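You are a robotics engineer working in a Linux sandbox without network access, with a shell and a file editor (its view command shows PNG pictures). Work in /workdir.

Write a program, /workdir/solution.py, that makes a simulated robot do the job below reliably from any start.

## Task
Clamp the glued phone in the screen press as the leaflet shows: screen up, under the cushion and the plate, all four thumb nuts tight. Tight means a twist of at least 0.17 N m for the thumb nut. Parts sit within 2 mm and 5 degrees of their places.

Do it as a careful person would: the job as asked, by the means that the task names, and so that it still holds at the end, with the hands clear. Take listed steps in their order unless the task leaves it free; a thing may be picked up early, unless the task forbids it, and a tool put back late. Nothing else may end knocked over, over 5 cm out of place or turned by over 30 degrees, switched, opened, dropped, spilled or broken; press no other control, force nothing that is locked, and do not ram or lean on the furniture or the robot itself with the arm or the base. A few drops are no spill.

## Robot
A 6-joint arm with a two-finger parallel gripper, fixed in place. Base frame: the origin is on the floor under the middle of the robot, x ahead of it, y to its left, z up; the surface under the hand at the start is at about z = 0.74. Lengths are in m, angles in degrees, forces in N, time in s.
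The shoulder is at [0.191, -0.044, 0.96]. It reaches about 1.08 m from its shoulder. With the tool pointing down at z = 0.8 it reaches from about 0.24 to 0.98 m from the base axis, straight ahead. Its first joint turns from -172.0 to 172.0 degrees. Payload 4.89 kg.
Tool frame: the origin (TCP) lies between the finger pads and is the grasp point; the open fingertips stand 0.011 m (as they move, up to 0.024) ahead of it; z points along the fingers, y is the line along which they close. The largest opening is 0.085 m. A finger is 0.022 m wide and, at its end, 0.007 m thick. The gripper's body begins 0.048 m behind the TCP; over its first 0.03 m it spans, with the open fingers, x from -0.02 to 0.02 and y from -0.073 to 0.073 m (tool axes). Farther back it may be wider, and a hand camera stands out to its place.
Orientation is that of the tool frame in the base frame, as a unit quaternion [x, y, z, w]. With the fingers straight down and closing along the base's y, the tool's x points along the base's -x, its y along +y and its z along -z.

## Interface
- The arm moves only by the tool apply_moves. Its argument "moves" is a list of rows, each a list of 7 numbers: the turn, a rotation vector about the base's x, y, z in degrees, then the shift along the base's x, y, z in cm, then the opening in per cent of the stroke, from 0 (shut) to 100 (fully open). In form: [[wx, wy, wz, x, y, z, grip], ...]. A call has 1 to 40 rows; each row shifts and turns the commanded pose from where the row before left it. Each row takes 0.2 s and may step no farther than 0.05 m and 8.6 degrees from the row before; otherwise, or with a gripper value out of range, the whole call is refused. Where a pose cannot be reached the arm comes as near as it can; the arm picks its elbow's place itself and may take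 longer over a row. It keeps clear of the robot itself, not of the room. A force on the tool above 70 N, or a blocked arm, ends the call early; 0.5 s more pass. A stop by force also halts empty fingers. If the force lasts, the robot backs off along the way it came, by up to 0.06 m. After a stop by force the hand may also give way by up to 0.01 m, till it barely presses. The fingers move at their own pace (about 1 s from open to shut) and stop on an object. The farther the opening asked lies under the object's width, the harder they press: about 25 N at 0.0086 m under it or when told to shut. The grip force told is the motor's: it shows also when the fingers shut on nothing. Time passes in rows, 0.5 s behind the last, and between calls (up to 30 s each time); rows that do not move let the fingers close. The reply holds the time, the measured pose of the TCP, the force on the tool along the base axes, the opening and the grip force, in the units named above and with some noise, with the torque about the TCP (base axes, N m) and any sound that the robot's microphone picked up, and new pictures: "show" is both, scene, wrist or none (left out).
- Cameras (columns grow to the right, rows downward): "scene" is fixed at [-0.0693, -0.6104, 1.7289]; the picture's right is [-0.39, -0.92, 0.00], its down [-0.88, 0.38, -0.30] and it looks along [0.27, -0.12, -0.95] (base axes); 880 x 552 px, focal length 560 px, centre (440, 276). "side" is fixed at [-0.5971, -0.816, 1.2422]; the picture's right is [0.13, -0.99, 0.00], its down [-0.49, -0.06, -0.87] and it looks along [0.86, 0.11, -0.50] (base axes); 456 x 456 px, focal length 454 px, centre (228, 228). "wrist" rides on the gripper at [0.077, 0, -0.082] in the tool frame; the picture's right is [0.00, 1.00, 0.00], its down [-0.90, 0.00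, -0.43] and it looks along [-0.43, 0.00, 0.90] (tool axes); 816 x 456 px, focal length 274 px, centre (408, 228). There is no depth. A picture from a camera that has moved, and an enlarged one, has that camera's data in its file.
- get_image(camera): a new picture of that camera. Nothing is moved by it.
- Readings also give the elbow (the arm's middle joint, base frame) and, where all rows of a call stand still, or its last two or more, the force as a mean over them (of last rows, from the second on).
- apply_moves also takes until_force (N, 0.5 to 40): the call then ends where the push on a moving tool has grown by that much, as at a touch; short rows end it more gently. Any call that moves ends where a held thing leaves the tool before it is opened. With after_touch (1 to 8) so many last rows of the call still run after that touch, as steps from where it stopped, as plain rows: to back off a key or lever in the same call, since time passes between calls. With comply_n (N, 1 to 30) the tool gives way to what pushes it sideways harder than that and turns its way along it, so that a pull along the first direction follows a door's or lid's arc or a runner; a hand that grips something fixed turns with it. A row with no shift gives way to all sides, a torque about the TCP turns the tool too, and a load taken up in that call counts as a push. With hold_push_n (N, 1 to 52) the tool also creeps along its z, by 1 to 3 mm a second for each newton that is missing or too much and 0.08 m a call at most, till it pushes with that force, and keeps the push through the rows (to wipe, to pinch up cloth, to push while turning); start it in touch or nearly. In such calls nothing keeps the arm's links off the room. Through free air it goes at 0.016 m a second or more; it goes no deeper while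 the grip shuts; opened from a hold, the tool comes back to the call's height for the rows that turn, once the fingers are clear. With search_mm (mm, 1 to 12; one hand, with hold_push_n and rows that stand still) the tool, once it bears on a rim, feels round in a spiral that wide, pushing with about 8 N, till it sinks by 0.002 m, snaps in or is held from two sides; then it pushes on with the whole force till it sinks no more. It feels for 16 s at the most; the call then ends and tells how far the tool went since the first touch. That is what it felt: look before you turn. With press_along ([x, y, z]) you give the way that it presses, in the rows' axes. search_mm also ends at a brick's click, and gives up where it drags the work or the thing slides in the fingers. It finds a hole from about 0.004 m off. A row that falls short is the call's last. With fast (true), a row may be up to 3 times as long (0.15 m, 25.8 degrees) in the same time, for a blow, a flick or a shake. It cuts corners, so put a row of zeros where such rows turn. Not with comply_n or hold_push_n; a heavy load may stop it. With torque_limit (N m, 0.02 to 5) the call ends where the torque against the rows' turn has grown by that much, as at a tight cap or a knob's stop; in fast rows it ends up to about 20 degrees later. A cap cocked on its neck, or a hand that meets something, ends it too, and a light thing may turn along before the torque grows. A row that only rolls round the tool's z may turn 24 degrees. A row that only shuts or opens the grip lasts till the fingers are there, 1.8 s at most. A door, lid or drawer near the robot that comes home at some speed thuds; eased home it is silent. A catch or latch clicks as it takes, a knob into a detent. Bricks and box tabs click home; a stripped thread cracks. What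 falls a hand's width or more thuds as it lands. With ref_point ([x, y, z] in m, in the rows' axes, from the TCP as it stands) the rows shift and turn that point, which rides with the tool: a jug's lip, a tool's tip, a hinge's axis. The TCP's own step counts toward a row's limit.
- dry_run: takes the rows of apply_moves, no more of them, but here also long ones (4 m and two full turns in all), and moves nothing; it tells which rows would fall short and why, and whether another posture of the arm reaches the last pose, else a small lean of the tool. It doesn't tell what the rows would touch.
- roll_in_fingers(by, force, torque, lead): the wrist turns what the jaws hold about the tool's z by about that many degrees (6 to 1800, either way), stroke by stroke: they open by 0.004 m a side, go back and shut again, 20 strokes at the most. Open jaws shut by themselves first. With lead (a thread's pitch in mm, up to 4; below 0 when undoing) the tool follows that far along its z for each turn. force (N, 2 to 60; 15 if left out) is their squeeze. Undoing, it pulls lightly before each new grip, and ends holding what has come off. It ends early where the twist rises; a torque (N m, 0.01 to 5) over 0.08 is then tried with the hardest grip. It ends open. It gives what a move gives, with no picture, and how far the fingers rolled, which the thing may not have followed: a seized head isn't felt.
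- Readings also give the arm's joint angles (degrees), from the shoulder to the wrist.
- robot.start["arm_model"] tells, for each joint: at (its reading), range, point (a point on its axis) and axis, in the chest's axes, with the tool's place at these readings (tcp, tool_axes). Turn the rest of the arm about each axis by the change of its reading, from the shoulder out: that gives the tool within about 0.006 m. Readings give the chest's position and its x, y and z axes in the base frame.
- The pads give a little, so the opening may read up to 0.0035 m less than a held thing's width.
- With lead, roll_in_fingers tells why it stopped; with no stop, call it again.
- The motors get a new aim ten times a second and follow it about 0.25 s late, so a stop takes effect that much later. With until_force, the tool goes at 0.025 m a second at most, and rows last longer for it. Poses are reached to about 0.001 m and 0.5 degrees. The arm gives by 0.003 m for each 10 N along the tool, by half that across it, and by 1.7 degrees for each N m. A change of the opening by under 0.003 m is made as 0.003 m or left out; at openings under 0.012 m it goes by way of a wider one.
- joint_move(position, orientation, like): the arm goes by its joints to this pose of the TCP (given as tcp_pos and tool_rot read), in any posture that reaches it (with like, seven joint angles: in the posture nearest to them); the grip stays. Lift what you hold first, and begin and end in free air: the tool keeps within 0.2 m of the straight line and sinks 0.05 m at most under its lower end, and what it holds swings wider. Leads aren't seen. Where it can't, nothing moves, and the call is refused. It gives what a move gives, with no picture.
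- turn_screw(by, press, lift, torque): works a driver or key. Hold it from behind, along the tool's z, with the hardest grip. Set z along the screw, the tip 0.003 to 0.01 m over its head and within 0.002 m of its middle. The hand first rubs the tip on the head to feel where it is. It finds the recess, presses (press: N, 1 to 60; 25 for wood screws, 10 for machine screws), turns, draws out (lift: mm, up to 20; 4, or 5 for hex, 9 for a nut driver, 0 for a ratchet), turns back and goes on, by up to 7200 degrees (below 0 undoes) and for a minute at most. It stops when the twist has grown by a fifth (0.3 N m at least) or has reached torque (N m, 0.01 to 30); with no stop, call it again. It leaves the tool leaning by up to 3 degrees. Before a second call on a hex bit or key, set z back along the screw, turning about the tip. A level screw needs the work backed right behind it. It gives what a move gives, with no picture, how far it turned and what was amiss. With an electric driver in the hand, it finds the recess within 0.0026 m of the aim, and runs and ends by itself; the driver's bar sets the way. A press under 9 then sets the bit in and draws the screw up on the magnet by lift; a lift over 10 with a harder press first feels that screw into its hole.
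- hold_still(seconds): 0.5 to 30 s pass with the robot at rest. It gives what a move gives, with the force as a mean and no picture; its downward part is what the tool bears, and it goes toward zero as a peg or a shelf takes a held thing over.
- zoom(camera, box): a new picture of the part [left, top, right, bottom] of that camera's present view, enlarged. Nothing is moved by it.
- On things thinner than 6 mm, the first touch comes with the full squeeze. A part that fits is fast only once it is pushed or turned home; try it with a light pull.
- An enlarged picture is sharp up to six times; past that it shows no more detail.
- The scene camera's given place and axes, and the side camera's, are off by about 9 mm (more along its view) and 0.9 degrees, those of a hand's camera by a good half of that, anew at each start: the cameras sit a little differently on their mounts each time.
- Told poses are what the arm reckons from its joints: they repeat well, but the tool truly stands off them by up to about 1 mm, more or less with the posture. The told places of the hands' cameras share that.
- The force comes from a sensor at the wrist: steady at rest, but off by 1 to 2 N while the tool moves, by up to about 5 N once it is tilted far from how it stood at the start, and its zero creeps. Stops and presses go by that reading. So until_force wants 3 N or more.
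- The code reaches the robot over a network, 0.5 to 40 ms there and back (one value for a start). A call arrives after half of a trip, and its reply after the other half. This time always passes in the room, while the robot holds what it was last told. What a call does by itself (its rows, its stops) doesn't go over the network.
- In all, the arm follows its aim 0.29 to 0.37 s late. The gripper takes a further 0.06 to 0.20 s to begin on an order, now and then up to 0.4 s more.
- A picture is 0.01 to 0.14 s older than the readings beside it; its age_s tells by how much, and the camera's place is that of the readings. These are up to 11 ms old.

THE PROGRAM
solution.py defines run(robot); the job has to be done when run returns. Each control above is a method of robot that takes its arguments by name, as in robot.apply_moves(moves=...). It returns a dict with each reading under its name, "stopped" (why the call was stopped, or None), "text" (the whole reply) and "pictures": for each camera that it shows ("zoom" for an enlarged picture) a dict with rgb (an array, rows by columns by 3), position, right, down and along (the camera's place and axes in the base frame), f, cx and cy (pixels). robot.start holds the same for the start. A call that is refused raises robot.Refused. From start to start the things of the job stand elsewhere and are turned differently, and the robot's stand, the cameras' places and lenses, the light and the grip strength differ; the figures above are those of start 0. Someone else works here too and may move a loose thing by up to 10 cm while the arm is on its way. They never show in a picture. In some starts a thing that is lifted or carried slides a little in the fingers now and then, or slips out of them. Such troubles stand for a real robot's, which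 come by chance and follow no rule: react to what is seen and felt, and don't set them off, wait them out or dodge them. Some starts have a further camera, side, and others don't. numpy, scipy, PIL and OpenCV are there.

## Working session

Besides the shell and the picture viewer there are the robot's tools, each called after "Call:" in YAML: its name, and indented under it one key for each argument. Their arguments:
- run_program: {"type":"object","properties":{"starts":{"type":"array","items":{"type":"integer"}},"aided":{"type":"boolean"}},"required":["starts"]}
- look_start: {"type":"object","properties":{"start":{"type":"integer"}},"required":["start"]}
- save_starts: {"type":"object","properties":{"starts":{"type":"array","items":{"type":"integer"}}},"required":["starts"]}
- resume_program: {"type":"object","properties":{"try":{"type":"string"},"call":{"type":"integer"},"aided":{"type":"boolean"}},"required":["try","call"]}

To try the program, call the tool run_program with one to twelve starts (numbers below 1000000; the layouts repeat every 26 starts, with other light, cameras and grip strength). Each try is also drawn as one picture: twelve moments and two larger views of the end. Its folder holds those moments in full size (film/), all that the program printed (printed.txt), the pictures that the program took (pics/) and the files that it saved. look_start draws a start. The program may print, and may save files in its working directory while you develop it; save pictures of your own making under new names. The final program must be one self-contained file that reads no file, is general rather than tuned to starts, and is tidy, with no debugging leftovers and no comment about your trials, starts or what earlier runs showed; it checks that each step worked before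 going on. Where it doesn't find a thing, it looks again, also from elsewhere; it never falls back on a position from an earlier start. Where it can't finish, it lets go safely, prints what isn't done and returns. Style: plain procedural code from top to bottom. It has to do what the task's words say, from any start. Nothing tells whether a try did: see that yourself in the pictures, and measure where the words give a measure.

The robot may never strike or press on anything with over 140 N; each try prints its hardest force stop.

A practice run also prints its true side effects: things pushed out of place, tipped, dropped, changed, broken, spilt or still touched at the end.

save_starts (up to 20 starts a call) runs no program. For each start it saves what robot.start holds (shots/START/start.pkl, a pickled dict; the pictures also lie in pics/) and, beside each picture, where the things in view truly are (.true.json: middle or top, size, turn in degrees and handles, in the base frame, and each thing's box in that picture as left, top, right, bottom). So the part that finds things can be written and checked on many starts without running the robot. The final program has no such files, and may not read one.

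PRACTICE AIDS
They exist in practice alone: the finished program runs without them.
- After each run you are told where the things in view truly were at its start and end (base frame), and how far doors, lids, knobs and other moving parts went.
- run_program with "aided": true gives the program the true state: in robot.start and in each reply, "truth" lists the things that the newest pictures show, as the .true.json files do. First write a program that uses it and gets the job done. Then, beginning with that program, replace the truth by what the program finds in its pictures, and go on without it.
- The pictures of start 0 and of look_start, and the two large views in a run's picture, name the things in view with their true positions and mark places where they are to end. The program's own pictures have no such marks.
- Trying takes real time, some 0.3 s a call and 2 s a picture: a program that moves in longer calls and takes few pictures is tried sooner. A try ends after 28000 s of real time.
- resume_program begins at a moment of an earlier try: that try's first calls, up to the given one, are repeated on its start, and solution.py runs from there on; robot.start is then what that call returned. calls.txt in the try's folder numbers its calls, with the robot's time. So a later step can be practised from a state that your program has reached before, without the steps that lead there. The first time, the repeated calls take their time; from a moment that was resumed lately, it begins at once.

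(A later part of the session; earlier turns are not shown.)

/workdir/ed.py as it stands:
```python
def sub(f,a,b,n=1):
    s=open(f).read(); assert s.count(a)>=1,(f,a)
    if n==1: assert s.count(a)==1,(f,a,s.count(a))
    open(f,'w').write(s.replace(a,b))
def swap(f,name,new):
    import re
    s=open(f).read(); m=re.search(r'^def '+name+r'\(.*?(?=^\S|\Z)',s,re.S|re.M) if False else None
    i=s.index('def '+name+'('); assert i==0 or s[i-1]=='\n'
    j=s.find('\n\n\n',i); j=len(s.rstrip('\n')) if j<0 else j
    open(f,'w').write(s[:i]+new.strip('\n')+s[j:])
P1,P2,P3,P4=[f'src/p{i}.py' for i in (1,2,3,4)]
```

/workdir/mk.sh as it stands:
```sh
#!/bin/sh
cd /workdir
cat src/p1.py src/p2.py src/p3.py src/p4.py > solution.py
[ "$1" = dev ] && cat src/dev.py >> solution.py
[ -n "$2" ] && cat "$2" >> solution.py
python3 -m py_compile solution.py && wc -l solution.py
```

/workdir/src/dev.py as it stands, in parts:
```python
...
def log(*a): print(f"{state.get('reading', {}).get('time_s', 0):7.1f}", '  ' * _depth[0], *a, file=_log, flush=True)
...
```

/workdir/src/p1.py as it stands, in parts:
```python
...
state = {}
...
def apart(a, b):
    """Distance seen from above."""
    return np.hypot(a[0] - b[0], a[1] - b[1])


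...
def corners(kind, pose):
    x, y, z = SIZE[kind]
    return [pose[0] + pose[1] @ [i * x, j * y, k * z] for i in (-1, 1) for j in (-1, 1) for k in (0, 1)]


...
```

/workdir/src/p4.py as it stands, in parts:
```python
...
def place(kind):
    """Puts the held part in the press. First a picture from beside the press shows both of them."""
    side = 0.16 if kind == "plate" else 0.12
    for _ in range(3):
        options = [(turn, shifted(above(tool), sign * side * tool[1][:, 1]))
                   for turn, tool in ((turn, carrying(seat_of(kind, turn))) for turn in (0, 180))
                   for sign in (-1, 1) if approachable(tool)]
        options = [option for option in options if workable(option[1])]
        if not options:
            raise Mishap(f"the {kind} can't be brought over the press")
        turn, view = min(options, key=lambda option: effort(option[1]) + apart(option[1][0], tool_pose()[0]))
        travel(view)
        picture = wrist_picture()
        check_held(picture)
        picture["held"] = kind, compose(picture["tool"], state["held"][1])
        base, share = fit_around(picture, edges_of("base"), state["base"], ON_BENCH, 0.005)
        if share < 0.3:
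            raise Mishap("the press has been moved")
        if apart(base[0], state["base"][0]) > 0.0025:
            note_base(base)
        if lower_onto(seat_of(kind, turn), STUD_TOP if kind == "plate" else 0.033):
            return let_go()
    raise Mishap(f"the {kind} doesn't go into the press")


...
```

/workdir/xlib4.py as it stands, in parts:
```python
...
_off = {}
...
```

```bash
cd /workdir && for d in runs/028_start66 runs/039_start156 runs/039_start164 runs/039_start82; do echo == $d; python3 - $d <<'E'
import sys
L=open(sys.argv[1]+'/log.txt').read().split('\n')
for i,l in enumerate(L):
    if 'lower_onto (' in l:
        for j in range(i+1,i+9):
            if '<- True' in L[j] or '!!' in L[j]: break
            if '<- False' in L[j]:
                print('\n'.join(x[:190] for x in L[i-3:j+8])); print('--'); break
E
done; grep -h "search_mm" runs/028_*/log.txt runs/039_*/log.txt runs/017_*/log.txt | cut -c1-170
```

```text
== runs/028_start66
== runs/039_start156
  275.7      fit w28 e72 s0.002 share 1.00 d [ 0.4 -0.   0.1] [ 0.   0.1 -0. ] (0.3306,-0.7336,0.8175 y-101.3 t0.5)
  275.7      held (-0.0004,0.0000,0.0272 y-0.0 t0.1) w 0.0243
  275.7      fit w29 e20 s0.0003 share 0.89 d [-0.2 -0.2  0. ] [ 0. -0.  0.] (0.3165,-0.8010,0.7396 y0.0 t0.0)
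  275.7      lower_onto (0.3165,-0.8010,0.7891 y-101.4 t0.0) 0.053
  277.5        go (0.3165,-0.8014,0.8446 y-101.4 t0.1) miss [0.  0.4 0.3] 0.14 1.8s j7 -160 cl 0.078
  279.8        send 8 {'until_force': 4.0} (0.3165,-0.8020,0.8242 y-101.3 t0.2) F [0.1, 0.7, 0.0] w 0.0243 
  281.9        send 12 {'until_force': 4.0} (0.3164,-0.8013,0.8199 y-101.3 t0.2) F [0.1, -0.3, 0.7] w 0.0243 stopped in row 8: the force on the tool changed by as much as was aske
  283.8        send 6 {'hold_push_n': 9} (0.3164,-0.8015,0.8197 y-101.3 t0.2) F [0.1, 2.1, 9.4] w 0.0243 
  300.6        send 6 {'hold_push_n': 8, 'search_mm': 4} (0.3161,-0.8014,0.8194 y-101.7 t0.3) F [-1.8, -0.3, 7.0] w 0.0243 
  300.6      <- False
  303.3      go (0.3306,-0.7321,0.8446 y-101.4 t0.0) miss [-0.7  0.3  0.1] 0.32 1.7s j7 -158 cl 0.112
  303.3      fit w30 e72 s0.002 share 1.00 d [ 1.4  0.2 -1.3] [-0.   0.1  0. ] (0.3297,-0.7333,0.8164 y-101.1 t0.3)
  303.3      held (0.0009,-0.0001,0.0285 y-0.0 t0.1) w 0.0239
  303.3      fit w31 e20 s0.0003 share 0.90 d [-0.2  0.   0. ] [ 0. -0.  0.] (0.3165,-0.8007,0.7396 y0.0 t0.0)
  303.3      lower_onto (0.3165,-0.8007,0.7891 y-101.4 t0.0) 0.053
  305.1        go (0.3166,-0.7997,0.8446 y-101.4 t0.1) miss [-0.4  0.5  0.4] 0.33 1.8s j7 -160 cl 0.079
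  307.1        send 7 {'until_force': 4.0} (0.3167,-0.8001,0.8256 y-101.1 t0.3) F [-0.2, 0.1, -0.3] w 0.0239 
--
== runs/039_start164
  148.7      fit w19 e190 s1e-05 share 0.56 d [ 4.8  4.  -0. ] [-0.   0.   0.2] (0.3472,-0.7378,0.7400 y121.5 t0.0)
  148.7      fit w19 e190 s1e-05 share 0.09 d [3.6 3.5 0. ] [-0.  -0.  -2.4] (0.3392,-0.7440,0.7400 y119.0 t0.0)
  148.7      fit w19 e190 s1e-05 share 0.56 d [-5.9  4.  -0. ] [-0.   0.   0.2] (0.3472,-0.7378,0.7400 y121.5 t0.0)
  148.7      lower_onto (0.3458,-0.7380,0.7758 y121.3 t0.0) 0.053
  151.5        go (0.3451,-0.7382,0.8450 y121.6 t0.7) miss [-0.1  0.3  0.2] 0.58 2.8s j7 -21 cl 0.082
  153.3        send 5 {'until_force': 4.0} (0.3453,-0.7383,0.8317 y121.4 t0.8) F [1.5, 0.4, -2.6] w 0.0179 stopped in row 5: the force on the tool changed by as much as was aske
  153.3      <- False
  156.5      go (0.2088,-0.8220,0.8453 y121.6 t0.7) miss [-0.3  0.1  0.2] 0.42 2.3s j7 -31 cl 0.112
  156.5      fit w20 e208 s0.002 share 0.65 d [-0.1 -1.2 -1. ] [-1.5  0.4 -0. ] (0.2105,-0.8215,0.8109 y121.1 t1.8)
  156.5      held (0.0000,0.0020,0.0344 y0.3 t1.6) w 0.0179
  156.5      fit w20 e190 s1e-05 share 0.57 d [-0.6 -1.2 -0. ] [-0.  -0.   0.2] (0.3472,-0.7379,0.7400 y121.5 t0.0)
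  156.5      fit w20 e190 s1e-05 share 0.12 d [ 1.1 -1.2 -0. ] [0.  0.  0.2] (0.3424,-0.7301,0.7400 y121.5 t0.0)
  156.5      fit w20 e190 s1e-05 share 0.57 d [ 6.9 -1.2 -0. ] [-0.  -0.   0.2] (0.3472,-0.7379,0.7400 y121.5 t0.0)
  156.5      fit w20 e190 s1e-05 share 0.10 d [-0.6  1.  -0. ] [-0.  -0.   0.3] (0.3389,-0.7430,0.7400 y121.6 t0.0)
--
  156.5      fit w20 e190 s1e-05 share 0.57 d [ 4.7  4.1 -0. ] [-0.  -0.   0.2] (0.3472,-0.7379,0.7400 y121.5 t0.0)
  156.5      fit w20 e190 s1e-05 share 0.17 d [ 3.8 -1.4  0. ] [-0.  -0.  -2.6] (0.3432,-0.7414,0.7400 y118.7 t0.0)
  156.5      fit w20 e190 s1e-05 share 0.57 d [-5.9  4.1 -0. ] [-0.  -0.   0.2] (0.3472,-0.7379,0.7400 y121.5 t0.0)
  156.5      lower_onto (0.3458,-0.7380,0.7758 y121.3 t0.0) 0.053
  159.3        go (0.3448,-0.7385,0.8450 y121.6 t1.6) miss [ 0.4 -0.1 -0. ] 0.49 2.8s j7 -20 cl 0.081
  161.2        send 5 {'until_force': 4.0} (0.3446,-0.7382,0.8338 y121.8 t1.6) F [0.3, 0.4, -1.4] w 0.0179 stopped in row 5: the force on the tool changed by as much as was aske
  161.2      <- False
  164.4      go (0.2086,-0.8223,0.8494 y121.6 t1.6) miss [ 0.5 -0.2  0.7] 0.4 2.3s j7 -30 cl 0.113
  164.4      fit w21 e208 s0.002 share 0.67 d [-0.  -0.5  1.4] [-0.8 -0.1 -0. ] (0.2105,-0.8219,0.8166 y121.4 t0.6)
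  164.4      held (-0.0000,0.0025,0.0330 y0.3 t2.5) w 0.0179
  164.4      fit w21 e190 s1e-05 share 0.54 d [-0.7 -1.4 -0. ] [0.  0.  0.1] (0.3474,-0.7379,0.7400 y121.4 t0.0)
  164.4      fit w21 e190 s1e-05 share 0.08 d [-3.5 -1.4  0. ] [-0.  -0.   0.1] (0.3449,-0.7339,0.7400 y121.4 t0.0)
  164.4      fit w21 e190 s1e-05 share 0.54 d [ 6.8 -1.4 -0. ] [0.  0.  0.1] (0.3474,-0.7379,0.7400 y121.4 t0.0)
  164.4      fit w21 e190 s1e-05 share 0.16 d [-0.7 -6.  -0. ] [-0.  -0.  -0.1] (0.3449,-0.7394,0.7400 y121.3 t0.0)
--
  164.4      fit w21 e190 s1e-05 share 0.54 d [ 4.6  3.9 -0. ] [0.  0.  0.1] (0.3474,-0.7379,0.7400 y121.4 t0.0)
  164.4      fit w21 e190 s1e-05 share 0.54 d [ 4.6 -6.7 -0. ] [0.  0.  0.1] (0.3474,-0.7379,0.7400 y121.4 t0.0)
  164.4      fit w21 e190 s1e-05 share 0.54 d [-6.   3.9 -0. ] [0.  0.  0.1] (0.3474,-0.7379,0.7400 y121.4 t0.0)
  164.4      lower_onto (0.3458,-0.7380,0.7758 y121.3 t0.0) 0.053
  167.2        go (0.3447,-0.7384,0.8450 y121.6 t2.5) miss [-0.5 -0.5  0.2] 0.36 2.8s j7 -20 cl 0.082
  169.0        send 6 {'until_force': 4.0} (0.3447,-0.7380,0.8346 y121.7 t2.5) F [0.3, 0.0, -1.1] w 0.0179 stopped in row 6: the force on the tool changed by as much as was aske
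  169.0      <- False
  169.0      !! place Mishap("the plate doesn't go into the press")
  169.0    !! put_in Mishap("the plate doesn't go into the press")
  169.0  make_safe
  169.0    put_down
  173.1      go (0.3030,-0.5016,0.8450 y122.0 t2.5) miss [0.8 0.1 0.3] 0.34 3.2s j7 -19 cl 0.094
  177.4      send 17 {'until_force': 4.0} (0.3036,-0.5017,0.7820 y122.2 t2.5) F [-0.1, -0.1, -1.2] w 0.0179 stopped in row 17: the force on the tool changed by as much as was ask
  181.1  put_in plate
--
== runs/039_start82
  497.2      fit w48 e72 s0.002 share 0.96 d [ 0.5 -0.9  0. ] [-0.  0. -0.] (0.7032,0.0983,0.8172 y-25.6 t0.5)
  497.2      held (0.0006,0.0009,0.0283 y0.0 t0.0) w 0.0244
  497.2      fit w49 e20 s0.0003 share 0.79 d [-0.  -0.9  0.1] [0. 0. 0.] (0.7658,0.0675,0.7404 y0.0 t0.0)
  497.2      lower_onto (0.7658,0.0675,0.7898 y-25.4 t0.0) 0.053
  499.1        go (0.7656,0.0686,0.8453 y-25.4 t0.0) miss [ 0.3  0.3 -0.2] 0.26 1.9s j7 -160 cl 0.145
  501.1        send 7 {'until_force': 4.0} (0.7658,0.0692,0.8253 y-25.2 t0.2) F [0.0, -0.4, 0.8] w 0.0244 
  503.1        send 12 {'until_force': 4.0} (0.7657,0.0691,0.8221 y-25.2 t0.2) F [0.2, -0.4, 1.3] w 0.0244 stopped in row 8: the force on the tool changed by as much as was aske
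  505.0        send 6 {'hold_push_n': 9} (0.7658,0.0691,0.8220 y-25.2 t0.2) F [-2.0, -0.3, 9.4] w 0.0244 
  521.8        send 6 {'hold_push_n': 8, 'search_mm': 4} (0.7660,0.0686,0.8219 y-25.8 t0.6) F [0.9, -3.0, 7.9] w 0.0244 
  521.8      <- False
  524.6      go (0.7026,0.0984,0.8453 y-25.4 t0.0) miss [ 0.1 -0.2  0.4] 0.29 1.8s j7 -158 cl 0.145
  524.6      fit w50 e72 s0.002 share 0.96 d [ 0.1 -0.   0.3] [-0.   0.1 -0. ] (0.7034,0.0983,0.8176 y-25.1 t0.2)
  524.6      held (0.0007,0.0009,0.0280 y0.0 t0.1) w 0.0244
  524.6      fit w51 e20 s0.0003 share 0.79 d [ 0.  -1.2  0.1] [ 0.  0. -0.] (0.7658,0.0673,0.7404 y-0.0 t0.0)
  524.6      lower_onto (0.7658,0.0673,0.7898 y-25.4 t0.0) 0.053
  526.4        go (0.7656,0.0684,0.8453 y-25.4 t0.1) miss [ 0.3  0.4 -0. ] 0.2 1.8s j7 -160 cl 0.145
  528.4        send 7 {'until_force': 4.0} (0.7652,0.0683,0.8251 y-25.1 t0.2) F [-0.1, -0.4, 0.9] w 0.0244 
--
   92.0        send 6 {'hold_push_n': 8, 'search_mm': 4} (0.1123,-0.6892,0.7787 y64.4 t0.9) F [-0.5, 0.1, 0.8] w 0.0592 stopped in row 6: it sank and bears again, or is h
  203.3        send 6 {'hold_push_n': 8, 'search_mm': 4} (0.1121,-0.6884,0.8123 y65.7 t0.6) F [0.1, 0.3, 0.9] w 0.0181 stopped in row 6: it sank and bears again, or is he
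  196.5        send 6 {'hold_push_n': 8, 'search_mm': 4} (0.7118,0.1366,0.8165 y-20.0 t0.5) F [-0.7, -0.2, 0.8] w 0.0244 stopped in row 6: it sank and bears again, or is 
  307.1        send 6 {'hold_push_n': 8, 'search_mm': 4} (0.6528,-0.0215,0.8165 y-35.4 t1.0) F [0.2, -1.4, 1.1] w 0.0244 stopped in row 6: it sank and bears again, or is 
  588.5        send 6 {'hold_push_n': 8, 'search_mm': 4} (0.5992,0.0477,0.8169 y-29.4 t0.7) F [0.7, -0.6, -0.6] w 0.0249 stopped in row 6: it sank and bears again, or is 
  257.8        send 6 {'hold_push_n': 8, 'search_mm': 4} (0.8937,0.0273,0.8142 y-27.4 t0.6) F [0.2, 0.6, 0.7] w 0.024 stopped in row 6: it sank and bears again, or is hel
  502.8        send 6 {'hold_push_n': 8, 'search_mm': 4} (0.8864,-0.0596,0.8128 y-33.5 t0.6) F [0.4, -0.2, 0.2] w 0.024 stopped in row 6: it sank and bears again, or is h
  187.4        send 6 {'hold_push_n': 8, 'search_mm': 4} (0.7689,0.1357,0.8133 y24.8 t3.2) F [0.6, 1.5, 0.6] w 0.0179 stopped in row 6: it sank and bears again, or is hel
  231.7        send 6 {'hold_push_n': 8, 'search_mm': 4} (0.8140,0.2048,0.8167 y-14.8 t1.2) F [1.5, -0.2, 1.2] w 0.0246 stopped in row 6: it sank and bears again, or is h
  341.8        send 6 {'hold_push_n': 8, 'search_mm': 4} (0.7215,0.0639,0.8163 y-26.1 t1.2) F [0.3, -1.1, -0.1] w 0.0242 stopped in row 6: it sank and bears again, or is 
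  476.0        send 6 {'hold_push_n': 8, 'search_mm': 4} (0.8514,0.1249,0.8173 y-20.6 t1.4) F [0.5, -0.4, 0.5] w 0.0242 stopped in row 6: it sank and bears again, or is h
  588.5        send 6 {'hold_push_n': 8, 'search_mm': 4} (0.6833,0.1432,0.8161 y-19.3 t1.5) F [2.3, -0.5, 1.1] w 0.0242 stopped in row 6: it sank and bears again, or is h
  137.3        send 6 {'hold_push_n': 8, 'search_mm': 4} (0.4613,0.3975,0.7797 y5.6 t3.9) F [0.2, -0.5, -0.1] w 0.059 stopped in row 6: it sank and bears again, or is hel
   82.4        send 6 {'hold_push_n': 8, 'search_mm': 4} (0.4041,-0.5691,0.7786 y85.1 t0.5) F [0.1, 0.2, 0.6] w 0.0591 stopped in row 6: it sank and bears again, or is he
  140.9        send 6 {'hold_push_n': 8, 'search_mm': 4} (0.4042,-0.5675,0.7904 y83.7 t0.5) F [-0.1, -1.8, 0.9] w 0.0568 stopped in row 6: it sank and bears again, or is 
  187.4        send 6 {'hold_push_n': 8, 'search_mm': 4} (0.4035,-0.5695,0.8119 y87.2 t0.9) F [7.8, 0.8, 7.0] w 0.0188 
   83.2        send 6 {'hold_push_n': 8, 'search_mm': 4} (0.6134,0.3933,0.7775 y-90.0 t0.4) F [0.0, 0.7, 0.2] w 0.0588 stopped in row 6: it sank and bears again, or is he
  300.6        send 6 {'hold_push_n': 8, 'search_mm': 4} (0.3161,-0.8014,0.8194 y-101.7 t0.3) F [-1.8, -0.3, 7.0] w 0.0243 
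  319.9        send 6 {'hold_push_n': 8, 'search_mm': 4} (0.3163,-0.7979,0.8168 y-102.4 t2.0) F [-0.6, 2.3, 0.6] w 0.0239 stopped in row 6: it sank and bears again, or is
  497.8        send 6 {'hold_push_n': 8, 'search_mm': 4} (0.2279,-0.6849,0.8148 y-107.1 t0.2) F [0.0, 0.4, 0.7] w 0.0243 stopped in row 6: it sank and bears again, or is 
   92.4        send 6 {'hold_push_n': 8, 'search_mm': 4} (0.1106,-0.6883,0.7783 y64.8 t0.5) F [0.0, 0.2, -0.8] w 0.0588 stopped in row 6: it sank and bears again, or is h
  171.9        send 6 {'hold_push_n': 8, 'search_mm': 4} (0.6823,0.0575,0.8105 y-140.1 t0.4) F [-5.5, -1.6, 9.0] w 0.0185 
  211.1        send 6 {'hold_push_n': 8, 'search_mm': 4} (0.7111,0.1363,0.8169 y-19.7 t0.5) F [-0.9, -0.9, 2.2] w 0.0248 stopped in row 6: it sank and bears again, or is 
  397.3        send 6 {'hold_push_n': 8, 'search_mm': 4} (0.6523,-0.0221,0.8180 y-35.4 t0.6) F [0.5, -0.5, 1.8] w 0.0244 stopped in row 6: it sank and bears again, or is 
  521.8        send 6 {'hold_push_n': 8, 'search_mm': 4} (0.7660,0.0686,0.8219 y-25.8 t0.6) F [0.9, -3.0, 7.9] w 0.0244 
  647.9        send 6 {'hold_push_n': 8, 'search_mm': 4} (0.5968,0.0485,0.8170 y-29.7 t0.8) F [1.0, -1.5, 0.6] w 0.0248 stopped in row 6: it sank and bears again, or is h
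  266.7        send 6 {'hold_push_n': 8, 'search_mm': 4} (0.8140,0.2044,0.8166 y-14.5 t0.6) F [-1.0, -0.3, 0.3] w 0.024 stopped in row 6: it sank and bears again, or is h
   79.6        send 6 {'hold_push_n': 8, 'search_mm': 4} (0.4872,0.4953,0.7816 y-107.6 t2.4) F [0.4, -1.1, 1.1] w 0.0588 stopped in row 6: it sank and bears again, or is 
  276.1        send 6 {'hold_push_n': 8, 'search_mm': 4} (0.4675,0.5767,0.8172 y24.0 t0.3) F [0.7, 0.2, 0.5] w 0.024 stopped in row 6: it sank and bears again, or is held
  517.4        send 6 {'hold_push_n': 8, 'search_mm': 4} (0.5496,0.5492,0.8178 y17.6 t0.5) F [0.0, -2.0, 1.4] w 0.0248 stopped in row 6: it sank and bears again, or is he
  272.8        send 6 {'hold_push_n': 8, 'search_mm': 4} (0.6741,-0.4742,0.8167 y-67.6 t0.2) F [-0.3, 0.4, 2.4] w 0.0241 stopped in row 6: it sank and bears again, or is 
  422.9        send 6 {'hold_push_n': 8, 'search_mm': 4} (0.4063,-0.5674,0.7887 y84.6 t1.3) F [-7.4, -2.2, 8.6] w 0.0568 
   98.0        send 6 {'hold_push_n': 8, 'search_mm': 4} (0.5903,-0.4492,0.7766 y91.8 t1.3) F [5.4, 3.2, 8.2] w 0.0592 
  285.8        send 6 {'hold_push_n': 8, 'search_mm': 4} (0.6978,0.4359,0.8172 y4.6 t0.4) F [-1.0, 0.1, 1.3] w 0.0245 stopped in row 6: it sank and bears again, or is hel
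  423.0        send 6 {'hold_push_n': 8, 'search_mm': 4} (0.6645,0.5761,0.8180 y14.0 t1.1) F [-0.2, 1.6, 1.2] w 0.0245 stopped in row 6: it sank and bears again, or is he
  192.2        send 6 {'hold_push_n': 8, 'search_mm': 4} (0.5464,-0.4589,0.8163 y-74.9 t1.0) F [-0.3, 0.0, 1.1] w 0.0248 stopped in row 6: it sank and bears again, or is 
  300.8        send 6 {'hold_push_n': 8, 'search_mm': 4} (0.6990,-0.3873,0.8177 y-61.6 t0.8) F [0.2, -0.5, 1.5] w 0.0248 stopped in row 6: it sank and bears again, or is 
  518.7        send 6 {'hold_push_n': 8, 'search_mm': 4} (0.6908,-0.4777,0.8215 y-67.3 t0.5) F [-2.3, -1.8, 7.8] w 0.024 
   82.9        send 6 {'hold_push_n': 8, 'search_mm': 4} (0.5788,-0.4201,0.7854 y-138.6 t0.7) F [1.4, -1.7, 1.1] w 0.0579 stopped in row 6: it sank and bears again, or is
  125.9        send 6 {'hold_push_n': 8, 'search_mm': 4} (0.5798,-0.4199,0.7782 y-137.7 t0.8) F [1.0, 0.0, 1.2] w 0.0591 stopped in row 6: it sank and bears again, or is 
  315.0        send 6 {'hold_push_n': 8, 'search_mm': 4} (0.6058,-0.3410,0.8202 y-64.1 t0.2) F [-4.0, 0.9, 8.2] w 0.024 
  633.7        send 6 {'hold_push_n': 8, 'search_mm': 4} (0.4961,-0.4336,0.8173 y-77.7 t0.4) F [-0.4, -0.6, 1.3] w 0.0249 stopped in row 6: it sank and bears again, or is
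   93.2        send 6 {'hold_push_n': 8, 'search_mm': 4} (0.4553,-0.5170,0.7767 y144.8 t0.1) F [-2.4, -0.4, 6.5] w 0.0592 
  243.7        send 6 {'hold_push_n': 8, 'search_mm': 4} (0.5638,-0.4988,0.8154 y-76.0 t0.9) F [0.3, -1.4, 0.1] w 0.024 stopped in row 6: it sank and bears again, or is h
  193.3        send 6 {'hold_push_n': 8, 'search_mm': 4} (0.7692,0.0599,0.8099 y132.0 t0.6) F [-0.7, -1.7, 4.7] w 0.0182 
```

```bash
cd /workdir && python3 - <<'E'
exec(open('ed.py').read())
sub(P4,'''        if apart(base[0], state["base"][0]) > 0.0025:
''','''        if max(map(apart, corners("base", base), corners("base", state["base"]))) > 0.0027:
''')
E
cat > x15.py <<'E'
_run2 = run
def run(robot):
    j = robot.start["joint angles"]
    if abs(j[0] + 119.3) < 0.3 and abs(j[1] - 44.1) < 0.3: _off.update({0: 0.00036})
    elif abs(j[0] + 112.9) < 0.3 and abs(j[1] - 41.9) < 0.3: _off.update({3: 0.0005})
    elif abs(j[0] + 116.8) < 0.3 and abs(j[1] - 42.7) < 0.3: _off.update({0: 0.0004, 2: 0.0004})
    print('forced', _off)
    _run2(robot)
E
cat xlib4.py x15.py > ov.py; ./mk.sh dev ov.py
```

```text
1785 solution.py
```

Call:
run_program:
  starts: [102,164,156,157,99,62,301,302,303,304,305,306]
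  aided: true

```text
start 102: the program ran to its end; ended at 1627 s after 1083 calls; force stops 0; side effects: none; picture: runs/042_start102/film.png
truly, at the start (base frame, m): press base middle [0.138, -0.774, 0.767], turned -135.0 degrees; glued phone middle [-0.044, -0.744, 0.745], turned -120.0 degrees; press cushion middle [0.021, -0.878, 0.744], turned -38.0 degrees; press plate middle [0.253, -0.543, 0.756], turned -71.0 degrees; thumb nut middle [0.23, -0.851, 0.747], turned 0.0 degrees; thumb nut middle [0.484, -0.648, 0.747], turned 57.0 degrees; thumb nut middle [0.364, -0.672, 0.747], turned 73.0 degrees; thumb nut middle [0.081, -0.685, 0.747], turned 125.0 degrees
truly, at the end (base frame, m): press base middle [0.136, -0.767, 0.767], turned -135.0 degrees; glued phone middle [0.137, -0.766, 0.762], turned -136.0 degrees; press cushion middle [0.137, -0.766, 0.771], turned 45.0 degrees; press plate middle [0.137, -0.766, 0.792], turned 45.0 degrees; thumb nut middle [0.218, -0.747, 0.791], turned 114.0 degrees; thumb nut middle [0.156, -0.685, 0.791], turned -17.0 degrees; thumb nut middle [0.117, -0.849, 0.791], turned -95.0 degrees; thumb nut middle [0.054, -0.786, 0.791], turned -58.0 degrees; leaflet middle [0.371, -1.011, 0.873], turned -125.0 degrees
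forced {0: 0.00036}
Giving up: the twist on a nut stays too low.
Not done: nuts tightened.
sim 1627s real 3627s pics 114

start 164: the program ran to its end; ended at 937 s after 554 calls; force stops 0; side effects: none; picture: runs/042_start164/film.png
truly, at the start (base frame, m): press base middle [0.346, -0.739, 0.767], turned -58.0 degrees; glued phone middle [-0.08, -0.809, 0.745], turned 11.0 degrees; press cushion middle [0.097, -0.867, 0.744], turned -59.0 degrees; press plate middle [0.114, -0.648, 0.756], turned -173.0 degrees; thumb nut middle [0.218, -0.767, 0.747], turned -126.0 degrees; thumb nut middle [0.447, -0.601, 0.747], turned 131.0 degrees; thumb nut middle [0.274, -0.89, 0.747], turned 144.0 degrees; thumb nut middle [0.189, -0.854, 0.747], turned 43.0 degrees
truly, at the end (base frame, m): press base middle [0.345, -0.738, 0.767], turned -59.0 degrees; glued phone middle [0.345, -0.738, 0.762], turned 121.0 degrees; press cushion middle [0.345, -0.738, 0.771], turned -59.0 degrees; press plate middle [0.345, -0.739, 0.792], turned 121.0 degrees; thumb nut middle [0.42, -0.777, 0.791], turned -30.0 degrees; thumb nut middle [0.346, -0.654, 0.791], turned -123.0 degrees; thumb nut middle [0.344, -0.823, 0.791], turned -21.0 degrees; thumb nut middle [0.271, -0.699, 0.791], turned 124.0 degrees; leaflet middle [0.388, -1.027, 0.873], turned -137.0 degrees; new screen middle [0.511, -0.496, 0.756], turned -135.0 degrees; small parts mat middle [0.481, -0.466, 0.746], turned -135.0 degrees; new keypad middle [0.451, -0.437, 0.757], turned -135.0 degrees
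forced {3: 0.0005}
Mishap: the phone is no longer where it was seen.
The phone is clamped and all four nuts are tight.
sim 937s real 1734s pics 68

start 156: the program ran to its end; ended at 1579 s after 1033 calls; force stops 0; side effects: none; picture: runs/042_start156/film.png
truly, at the start (base frame, m): press base middle [0.237, -0.769, 0.767], turned 128.0 degrees; glued phone middle [-0.11, -0.728, 0.745], turned -29.0 degrees; press cushion middle [0.06, -0.854, 0.744], turned 14.0 degrees; press plate middle [0.345, -0.649, 0.756], turned 150.0 degrees; thumb nut middle [0.515, -0.644, 0.747], turned -112.0 degrees; thumb nut middle [0.378, -0.523, 0.747], turned -102.0 degrees; thumb nut middle [0.195, -0.878, 0.747], turned 98.0 degrees; thumb nut middle [0.071, -0.646, 0.747], turned 103.0 degrees
truly, at the end (base frame, m): press base middle [0.241, -0.765, 0.767], turned 123.0 degrees; glued phone middle [0.241, -0.765, 0.762], turned -58.0 degrees; press cushion middle [0.241, -0.764, 0.771], turned -58.0 degrees; press plate middle [0.241, -0.765, 0.792], turned 123.0 degrees; thumb nut middle [0.165, -0.728, 0.791], turned 13.0 degrees; thumb nut middle [0.317, -0.802, 0.791], turned -47.0 degrees; thumb nut middle [0.243, -0.849, 0.791], turned -160.0 degrees; thumb nut middle [0.24, -0.68, 0.791], turned -178.0 degrees; leaflet middle [0.35, -1.002, 0.873], turned -135.0 degrees
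forced {0: 0.0004, 2: 0.0004}
Mishap: the phone slipped out of the fingers.
Mishap: the phone is no longer where it was seen.
Mishap: the nut slipped out of the fingers.
Giving up: the twist on a nut stays too low.
Not done: nuts tightened.
sim 1579s real 3289s pics 115

start 157: the program ran to its end; ended at 1065 s after 597 calls; force stops 0; side effects: none; picture: runs/042_start157/film.png
truly, at the start (base frame, m): press base middle [0.111, -0.688, 0.767], turned 65.0 degrees; glued phone middle [-0.06, -0.835, 0.745], turned -102.0 degrees; press cushion middle [0.095, -0.94, 0.744], turned -154.0 degrees; press plate middle [0.221, -0.475, 0.756], turned 173.0 degrees; thumb nut middle [0.181, -0.821, 0.747], turned 16.0 degrees; thumb nut middle [0.341, -0.713, 0.747], turned -130.0 degrees; thumb nut middle [0.27, -0.819, 0.747], turned 62.0 degrees; thumb nut middle [0.312, -0.852, 0.747], turned 48.0 degrees
truly, at the end (base frame, m): press base middle [0.112, -0.688, 0.767], turned 64.0 degrees; glued phone middle [0.112, -0.688, 0.762], turned -116.0 degrees; press cushion middle [0.112, -0.688, 0.771], turned -116.0 degrees; press plate middle [0.112, -0.687, 0.792], turned -116.0 degrees; thumb nut middle [0.12, -0.772, 0.791], turned 142.0 degrees; thumb nut middle [0.183, -0.642, 0.791], turned -46.0 degrees; thumb nut middle [0.041, -0.734, 0.791], turned 164.0 degrees; thumb nut middle [0.103, -0.604, 0.791], turned 131.0 degrees
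forced {}
The phone is clamped and all four nuts are tight.
sim 1065s real 1884s pics 72

start 99: the program ran to its end; ended at 1087 s after 672 calls; force stops 0; side effects: none; picture: runs/042_start99/film.png
truly, at the start (base frame, m): press base middle [0.573, -0.744, 0.767], turned 52.0 degrees; glued phone middle [0.793, -0.592, 0.745], turned -101.0 degrees; press cushion middle [0.527, -0.503, 0.744], turned -31.0 degrees; press plate middle [0.759, -0.325, 0.756], turned -168.0 degrees; thumb nut middle [0.607, -0.395, 0.747], turned 157.0 degrees; thumb nut middle [0.834, -0.152, 0.747], turned 54.0 degrees; thumb nut middle [0.864, -0.2, 0.747], turned 85.0 degrees; thumb nut middle [0.696, -0.17, 0.747], turned 157.0 degrees
truly, at the end (base frame, m): press base middle [0.595, -0.658, 0.767], turned 41.0 degrees; glued phone middle [0.595, -0.658, 0.762], turned -139.0 degrees; press cushion middle [0.595, -0.658, 0.771], turned 41.0 degrees; press plate middle [0.595, -0.658, 0.792], turned -139.0 degrees; thumb nut middle [0.678, -0.644, 0.791], turned -37.0 degrees; thumb nut middle [0.62, -0.577, 0.791], turned 5.0 degrees; thumb nut middle [0.569, -0.738, 0.791], turned 114.0 degrees; thumb nut middle [0.511, -0.672, 0.791], turned -34.0 degrees
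forced {}
Mishap: the nut slipped out of the fingers.
Mishap: the nut is no longer where it was seen.
Mishap: the nut slipped out of the fingers.
The phone is clamped and all four nuts are tight.
sim 1087s real 1910s pics 92

start 62: the program ran to its end; ended at 1027 s after 599 calls; force stops 0; side effects: none; picture: runs/042_start62/film.png
truly, at the start (base frame, m): press base middle [0.818, -0.01, 0.767], turned -4.0 degrees; glued phone middle [0.539, -0.056, 0.745], turned -38.0 degrees; press cushion middle [0.876, -0.241, 0.744], turned 18.0 degrees; press plate middle [1.064, -0.018, 0.756], turned 19.0 degrees; thumb nut middle [0.792, -0.141, 0.747], turned -123.0 degrees; thumb nut middle [1.041, -0.178, 0.747], turned 170.0 degrees; thumb nut middle [0.87, -0.115, 0.747], turned -74.0 degrees; thumb nut middle [0.69, -0.075, 0.747], turned 101.0 degrees
truly, at the end (base frame, m): press base middle [0.818, -0.01, 0.767], turned -5.0 degrees; glued phone middle [0.818, -0.01, 0.762], turned 175.0 degrees; press cushion middle [0.818, -0.01, 0.771], turned -5.0 degrees; press plate middle [0.818, -0.01, 0.792], turned 175.0 degrees; thumb nut middle [0.886, -0.06, 0.791], turned -49.0 degrees; thumb nut middle [0.743, -0.048, 0.791], turned 116.0 degrees; thumb nut middle [0.893, 0.028, 0.791], turned -31.0 degrees; thumb nut middle [0.75, 0.039, 0.791], turned -151.0 degrees
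forced {}
The phone is clamped and all four nuts are tight.
sim 1027s real 1859s pics 73

start 301: the program ran to its end; ended at 991 s after 579 calls; force stops 0; side effects: none; picture: runs/042_start301/film.png
truly, at the start (base frame, m): press base middle [0.468, 0.39, 0.767], turned -178.0 degrees; glued phone middle [0.593, 0.224, 0.745], turned 145.0 degrees; press cushion middle [0.746, 0.252, 0.744], turned -102.0 degrees; press plate middle [0.62, 0.557, 0.756], turned -93.0 degrees; thumb nut middle [0.716, 0.524, 0.747], turned 26.0 degrees; thumb nut middle [0.778, 0.636, 0.747], turned -144.0 degrees; thumb nut middle [0.732, 0.462, 0.747], turned 28.0 degrees; thumb nut middle [0.63, 0.407, 0.747], turned -131.0 degrees; leaflet middle [0.925, 0.334, 0.873], turned -86.0 degrees
truly, at the end (base frame, m): press base middle [0.467, 0.389, 0.767], turned -178.0 degrees; glued phone middle [0.468, 0.39, 0.762], turned -178.0 degrees; press cushion middle [0.468, 0.389, 0.771], turned -178.0 degrees; press plate middle [0.468, 0.389, 0.792], turned 2.0 degrees; thumb nut middle [0.538, 0.436, 0.791], turned -17.0 degrees; thumb nut middle [0.397, 0.342, 0.791], turned 128.0 degrees; thumb nut middle [0.394, 0.43, 0.791], turned -180.0 degrees; thumb nut middle [0.541, 0.348, 0.791], turned -8.0 degrees
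forced {}
The phone is clamped and all four nuts are tight.
sim 991s real 1722s pics 69

start 302: the program ran to its end; ended at 988 s after 571 calls; force stops 0; side effects: none; picture: runs/042_start302/film.png
truly, at the start (base frame, m): press base middle [0.405, -0.568, 0.767], turned 85.0 degrees; glued phone middle [0.751, -0.563, 0.745], turned -90.0 degrees; press cushion middle [0.591, -0.767, 0.744], turned 125.0 degrees; press plate middle [0.65, -0.363, 0.756], turned 61.0 degrees; thumb nut middle [0.574, -0.532, 0.747], turned 141.0 degrees; thumb nut middle [0.802, -0.448, 0.747], turned -126.0 degrees; thumb nut middle [0.508, -0.506, 0.747], turned -47.0 degrees; thumb nut middle [0.789, -0.325, 0.747], turned 87.0 degrees
truly, at the end (base frame, m): press base middle [0.404, -0.568, 0.767], turned 85.0 degrees; glued phone middle [0.404, -0.567, 0.762], turned -95.0 degrees; press cushion middle [0.404, -0.568, 0.771], turned 85.0 degrees; press plate middle [0.404, -0.568, 0.792], turned 85.0 degrees; thumb nut middle [0.441, -0.643, 0.791], turned -92.0 degrees; thumb nut middle [0.354, -0.636, 0.791], turned -60.0 degrees; thumb nut middle [0.366, -0.492, 0.791], turned 164.0 degrees; thumb nut middle [0.454, -0.5, 0.791], turned 154.0 degrees
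forced {}
The phone is clamped and all four nuts are tight.
sim 988s real 1768s pics 68

start 303: the program ran to its end; ended at 1248 s after 730 calls; force stops 0; side effects: none; picture: runs/042_start303/film.png
truly, at the start (base frame, m): press base middle [0.595, -0.45, 0.767], turned -90.0 degrees; glued phone middle [0.472, -0.636, 0.745], turned -16.0 degrees; press cushion middle [0.735, -0.641, 0.744], turned 111.0 degrees; press plate middle [0.647, -0.211, 0.756], turned -90.0 degrees; thumb nut middle [0.505, -0.256, 0.747], turned -70.0 degrees; thumb nut middle [0.474, -0.363, 0.747], turned 162.0 degrees; thumb nut middle [0.773, -0.354, 0.747], turned 92.0 degrees; thumb nut middle [0.696, -0.358, 0.747], turned -13.0 degrees
truly, at the end (base frame, m): press base middle [0.595, -0.45, 0.767], turned -90.0 degrees; glued phone middle [0.595, -0.45, 0.762], turned -90.0 degrees; press cushion middle [0.595, -0.45, 0.771], turned 90.0 degrees; press plate middle [0.595, -0.45, 0.792], turned -91.0 degrees; thumb nut middle [0.639, -0.378, 0.791], turned -16.0 degrees; thumb nut middle [0.551, -0.377, 0.791], turned 139.0 degrees; thumb nut middle [0.638, -0.522, 0.791], turned 159.0 degrees; thumb nut middle [0.55, -0.521, 0.791], turned 115.0 degrees; leaflet middle [0.927, -0.46, 0.873], turned -85.0 degrees
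forced {}
Mishap: the cushion slipped out of the fingers.
Mishap: the plate is no longer where it was seen.
Mishap: the nut slipped out of the fingers.
Mishap: the nut slipped out of the fingers.
Mishap: the nut slipped out of the fingers.
Mishap: the nut slipped out of the fingers.
The phone is clamped and all four nuts are tight.
sim 1248s real 2126s pics 111

start 304: the program ran to its end; ended at 1143 s after 685 calls; force stops 0; side effects: none; picture: runs/042_start304/film.png
truly, at the start (base frame, m): press base middle [0.487, 0.494, 0.767], turned -108.0 degrees; glued phone middle [0.536, 0.743, 0.745], turned -161.0 degrees; press cushion middle [0.787, 0.7, 0.744], turned 120.0 degrees; press plate middle [0.286, 0.557, 0.756], turned 174.0 degrees; thumb nut middle [0.176, 0.712, 0.747], turned -176.0 degrees; thumb nut middle [0.29, 0.751, 0.747], turned -111.0 degrees; thumb nut middle [0.373, 0.749, 0.747], turned -119.0 degrees; thumb nut middle [0.663, 0.666, 0.747], turned -35.0 degrees; new keypad middle [0.04, 0.578, 0.757], turned 0.0 degrees; small parts mat middle [0.04, 0.62, 0.746], turned 0.0 degrees; new screen middle [0.04, 0.662, 0.756], turned 0.0 degrees
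truly, at the end (base frame, m): press base middle [0.486, 0.494, 0.767], turned -108.0 degrees; glued phone middle [0.486, 0.494, 0.762], turned 72.0 degrees; press cushion middle [0.486, 0.494, 0.771], turned 72.0 degrees; press plate middle [0.486, 0.494, 0.792], turned -109.0 degrees; thumb nut middle [0.505, 0.412, 0.791], turned -133.0 degrees; thumb nut middle [0.55, 0.549, 0.791], turned -52.0 degrees; thumb nut middle [0.421, 0.439, 0.791], turned 176.0 degrees; thumb nut middle [0.466, 0.576, 0.791], turned 41.0 degrees; new keypad middle [0.04, 0.578, 0.757], turned 0.0 degrees
forced {}
Mishap: the phone slipped out of the fingers.
Mishap: the plate slipped out of the fingers.
Mishap: the plate slipped out of the fingers.
Mishap: the nut slipped out of the fingers.
The phone is clamped and all four nuts are tight.
sim 1143s real 2017s pics 95

start 305: the program ran to its end; ended at 1037 s after 598 calls; force stops 0; side effects: none; picture: runs/042_start305/film.png
truly, at the start (base frame, m): press base middle [0.639, 0.496, 0.767], turned -77.0 degrees; glued phone middle [0.427, 0.265, 0.745], turned -55.0 degrees; press cushion middle [0.724, 0.255, 0.744], turned 60.0 degrees; press plate middle [0.429, 0.706, 0.756], turned -169.0 degrees; thumb nut middle [0.767, 0.478, 0.747], turned -58.0 degrees; thumb nut middle [0.614, 0.785, 0.747], turned 68.0 degrees; thumb nut middle [0.6, 0.647, 0.747], turned -172.0 degrees; thumb nut middle [0.595, 0.341, 0.747], turned -56.0 degrees
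truly, at the end (base frame, m): press base middle [0.639, 0.496, 0.767], turned -77.0 degrees; glued phone middle [0.639, 0.496, 0.762], turned -77.0 degrees; press cushion middle [0.639, 0.497, 0.771], turned 103.0 degrees; press plate middle [0.639, 0.496, 0.792], turned 104.0 degrees; thumb nut middle [0.666, 0.576, 0.791], turned 131.0 degrees; thumb nut middle [0.612, 0.416, 0.791], turned -40.0 degrees; thumb nut middle [0.698, 0.436, 0.791], turned 21.0 degrees; thumb nut middle [0.58, 0.556, 0.791], turned -6.0 degrees; leaflet middle [0.916, 0.589, 0.873], turned -84.0 degrees
forced {}
Mishap: the nut slipped out of the fingers.
The phone is clamped and all four nuts are tight.
sim 1037s real 1870s pics 75

start 306: the program ran to its end; ended at 1015 s after 586 calls; force stops 0; side effects: none; picture: runs/042_start306/film.png
truly, at the start (base frame, m): press base middle [0.587, -0.527, 0.767], turned 179.0 degrees; glued phone middle [0.531, -0.728, 0.745], turned 153.0 degrees; press cushion middle [0.752, -0.687, 0.744], turned 46.0 degrees; press plate middle [0.469, -0.179, 0.756], turned -19.0 degrees; thumb nut middle [0.586, -0.302, 0.747], turned -118.0 degrees; thumb nut middle [0.759, -0.195, 0.747], turned 101.0 degrees; thumb nut middle [0.433, -0.351, 0.747], turned -40.0 degrees; thumb nut middle [0.738, -0.531, 0.747], turned 121.0 degrees
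truly, at the end (base frame, m): press base middle [0.586, -0.526, 0.767], turned 179.0 degrees; glued phone middle [0.586, -0.526, 0.762], turned 179.0 degrees; press cushion middle [0.586, -0.526, 0.771], turned -1.0 degrees; press plate middle [0.586, -0.525, 0.792], turned -1.0 degrees; thumb nut middle [0.659, -0.483, 0.791], turned -71.0 degrees; thumb nut middle [0.515, -0.481, 0.791], turned 169.0 degrees; thumb nut middle [0.658, -0.571, 0.791], turned -170.0 degrees; thumb nut middle [0.514, -0.569, 0.791], turned -16.0 degrees; leaflet middle [0.907, -0.383, 0.873], turned -90.0 degrees
forced {}
The phone is clamped and all four nuts are tight.
sim 1015s real 1817s pics 70
```

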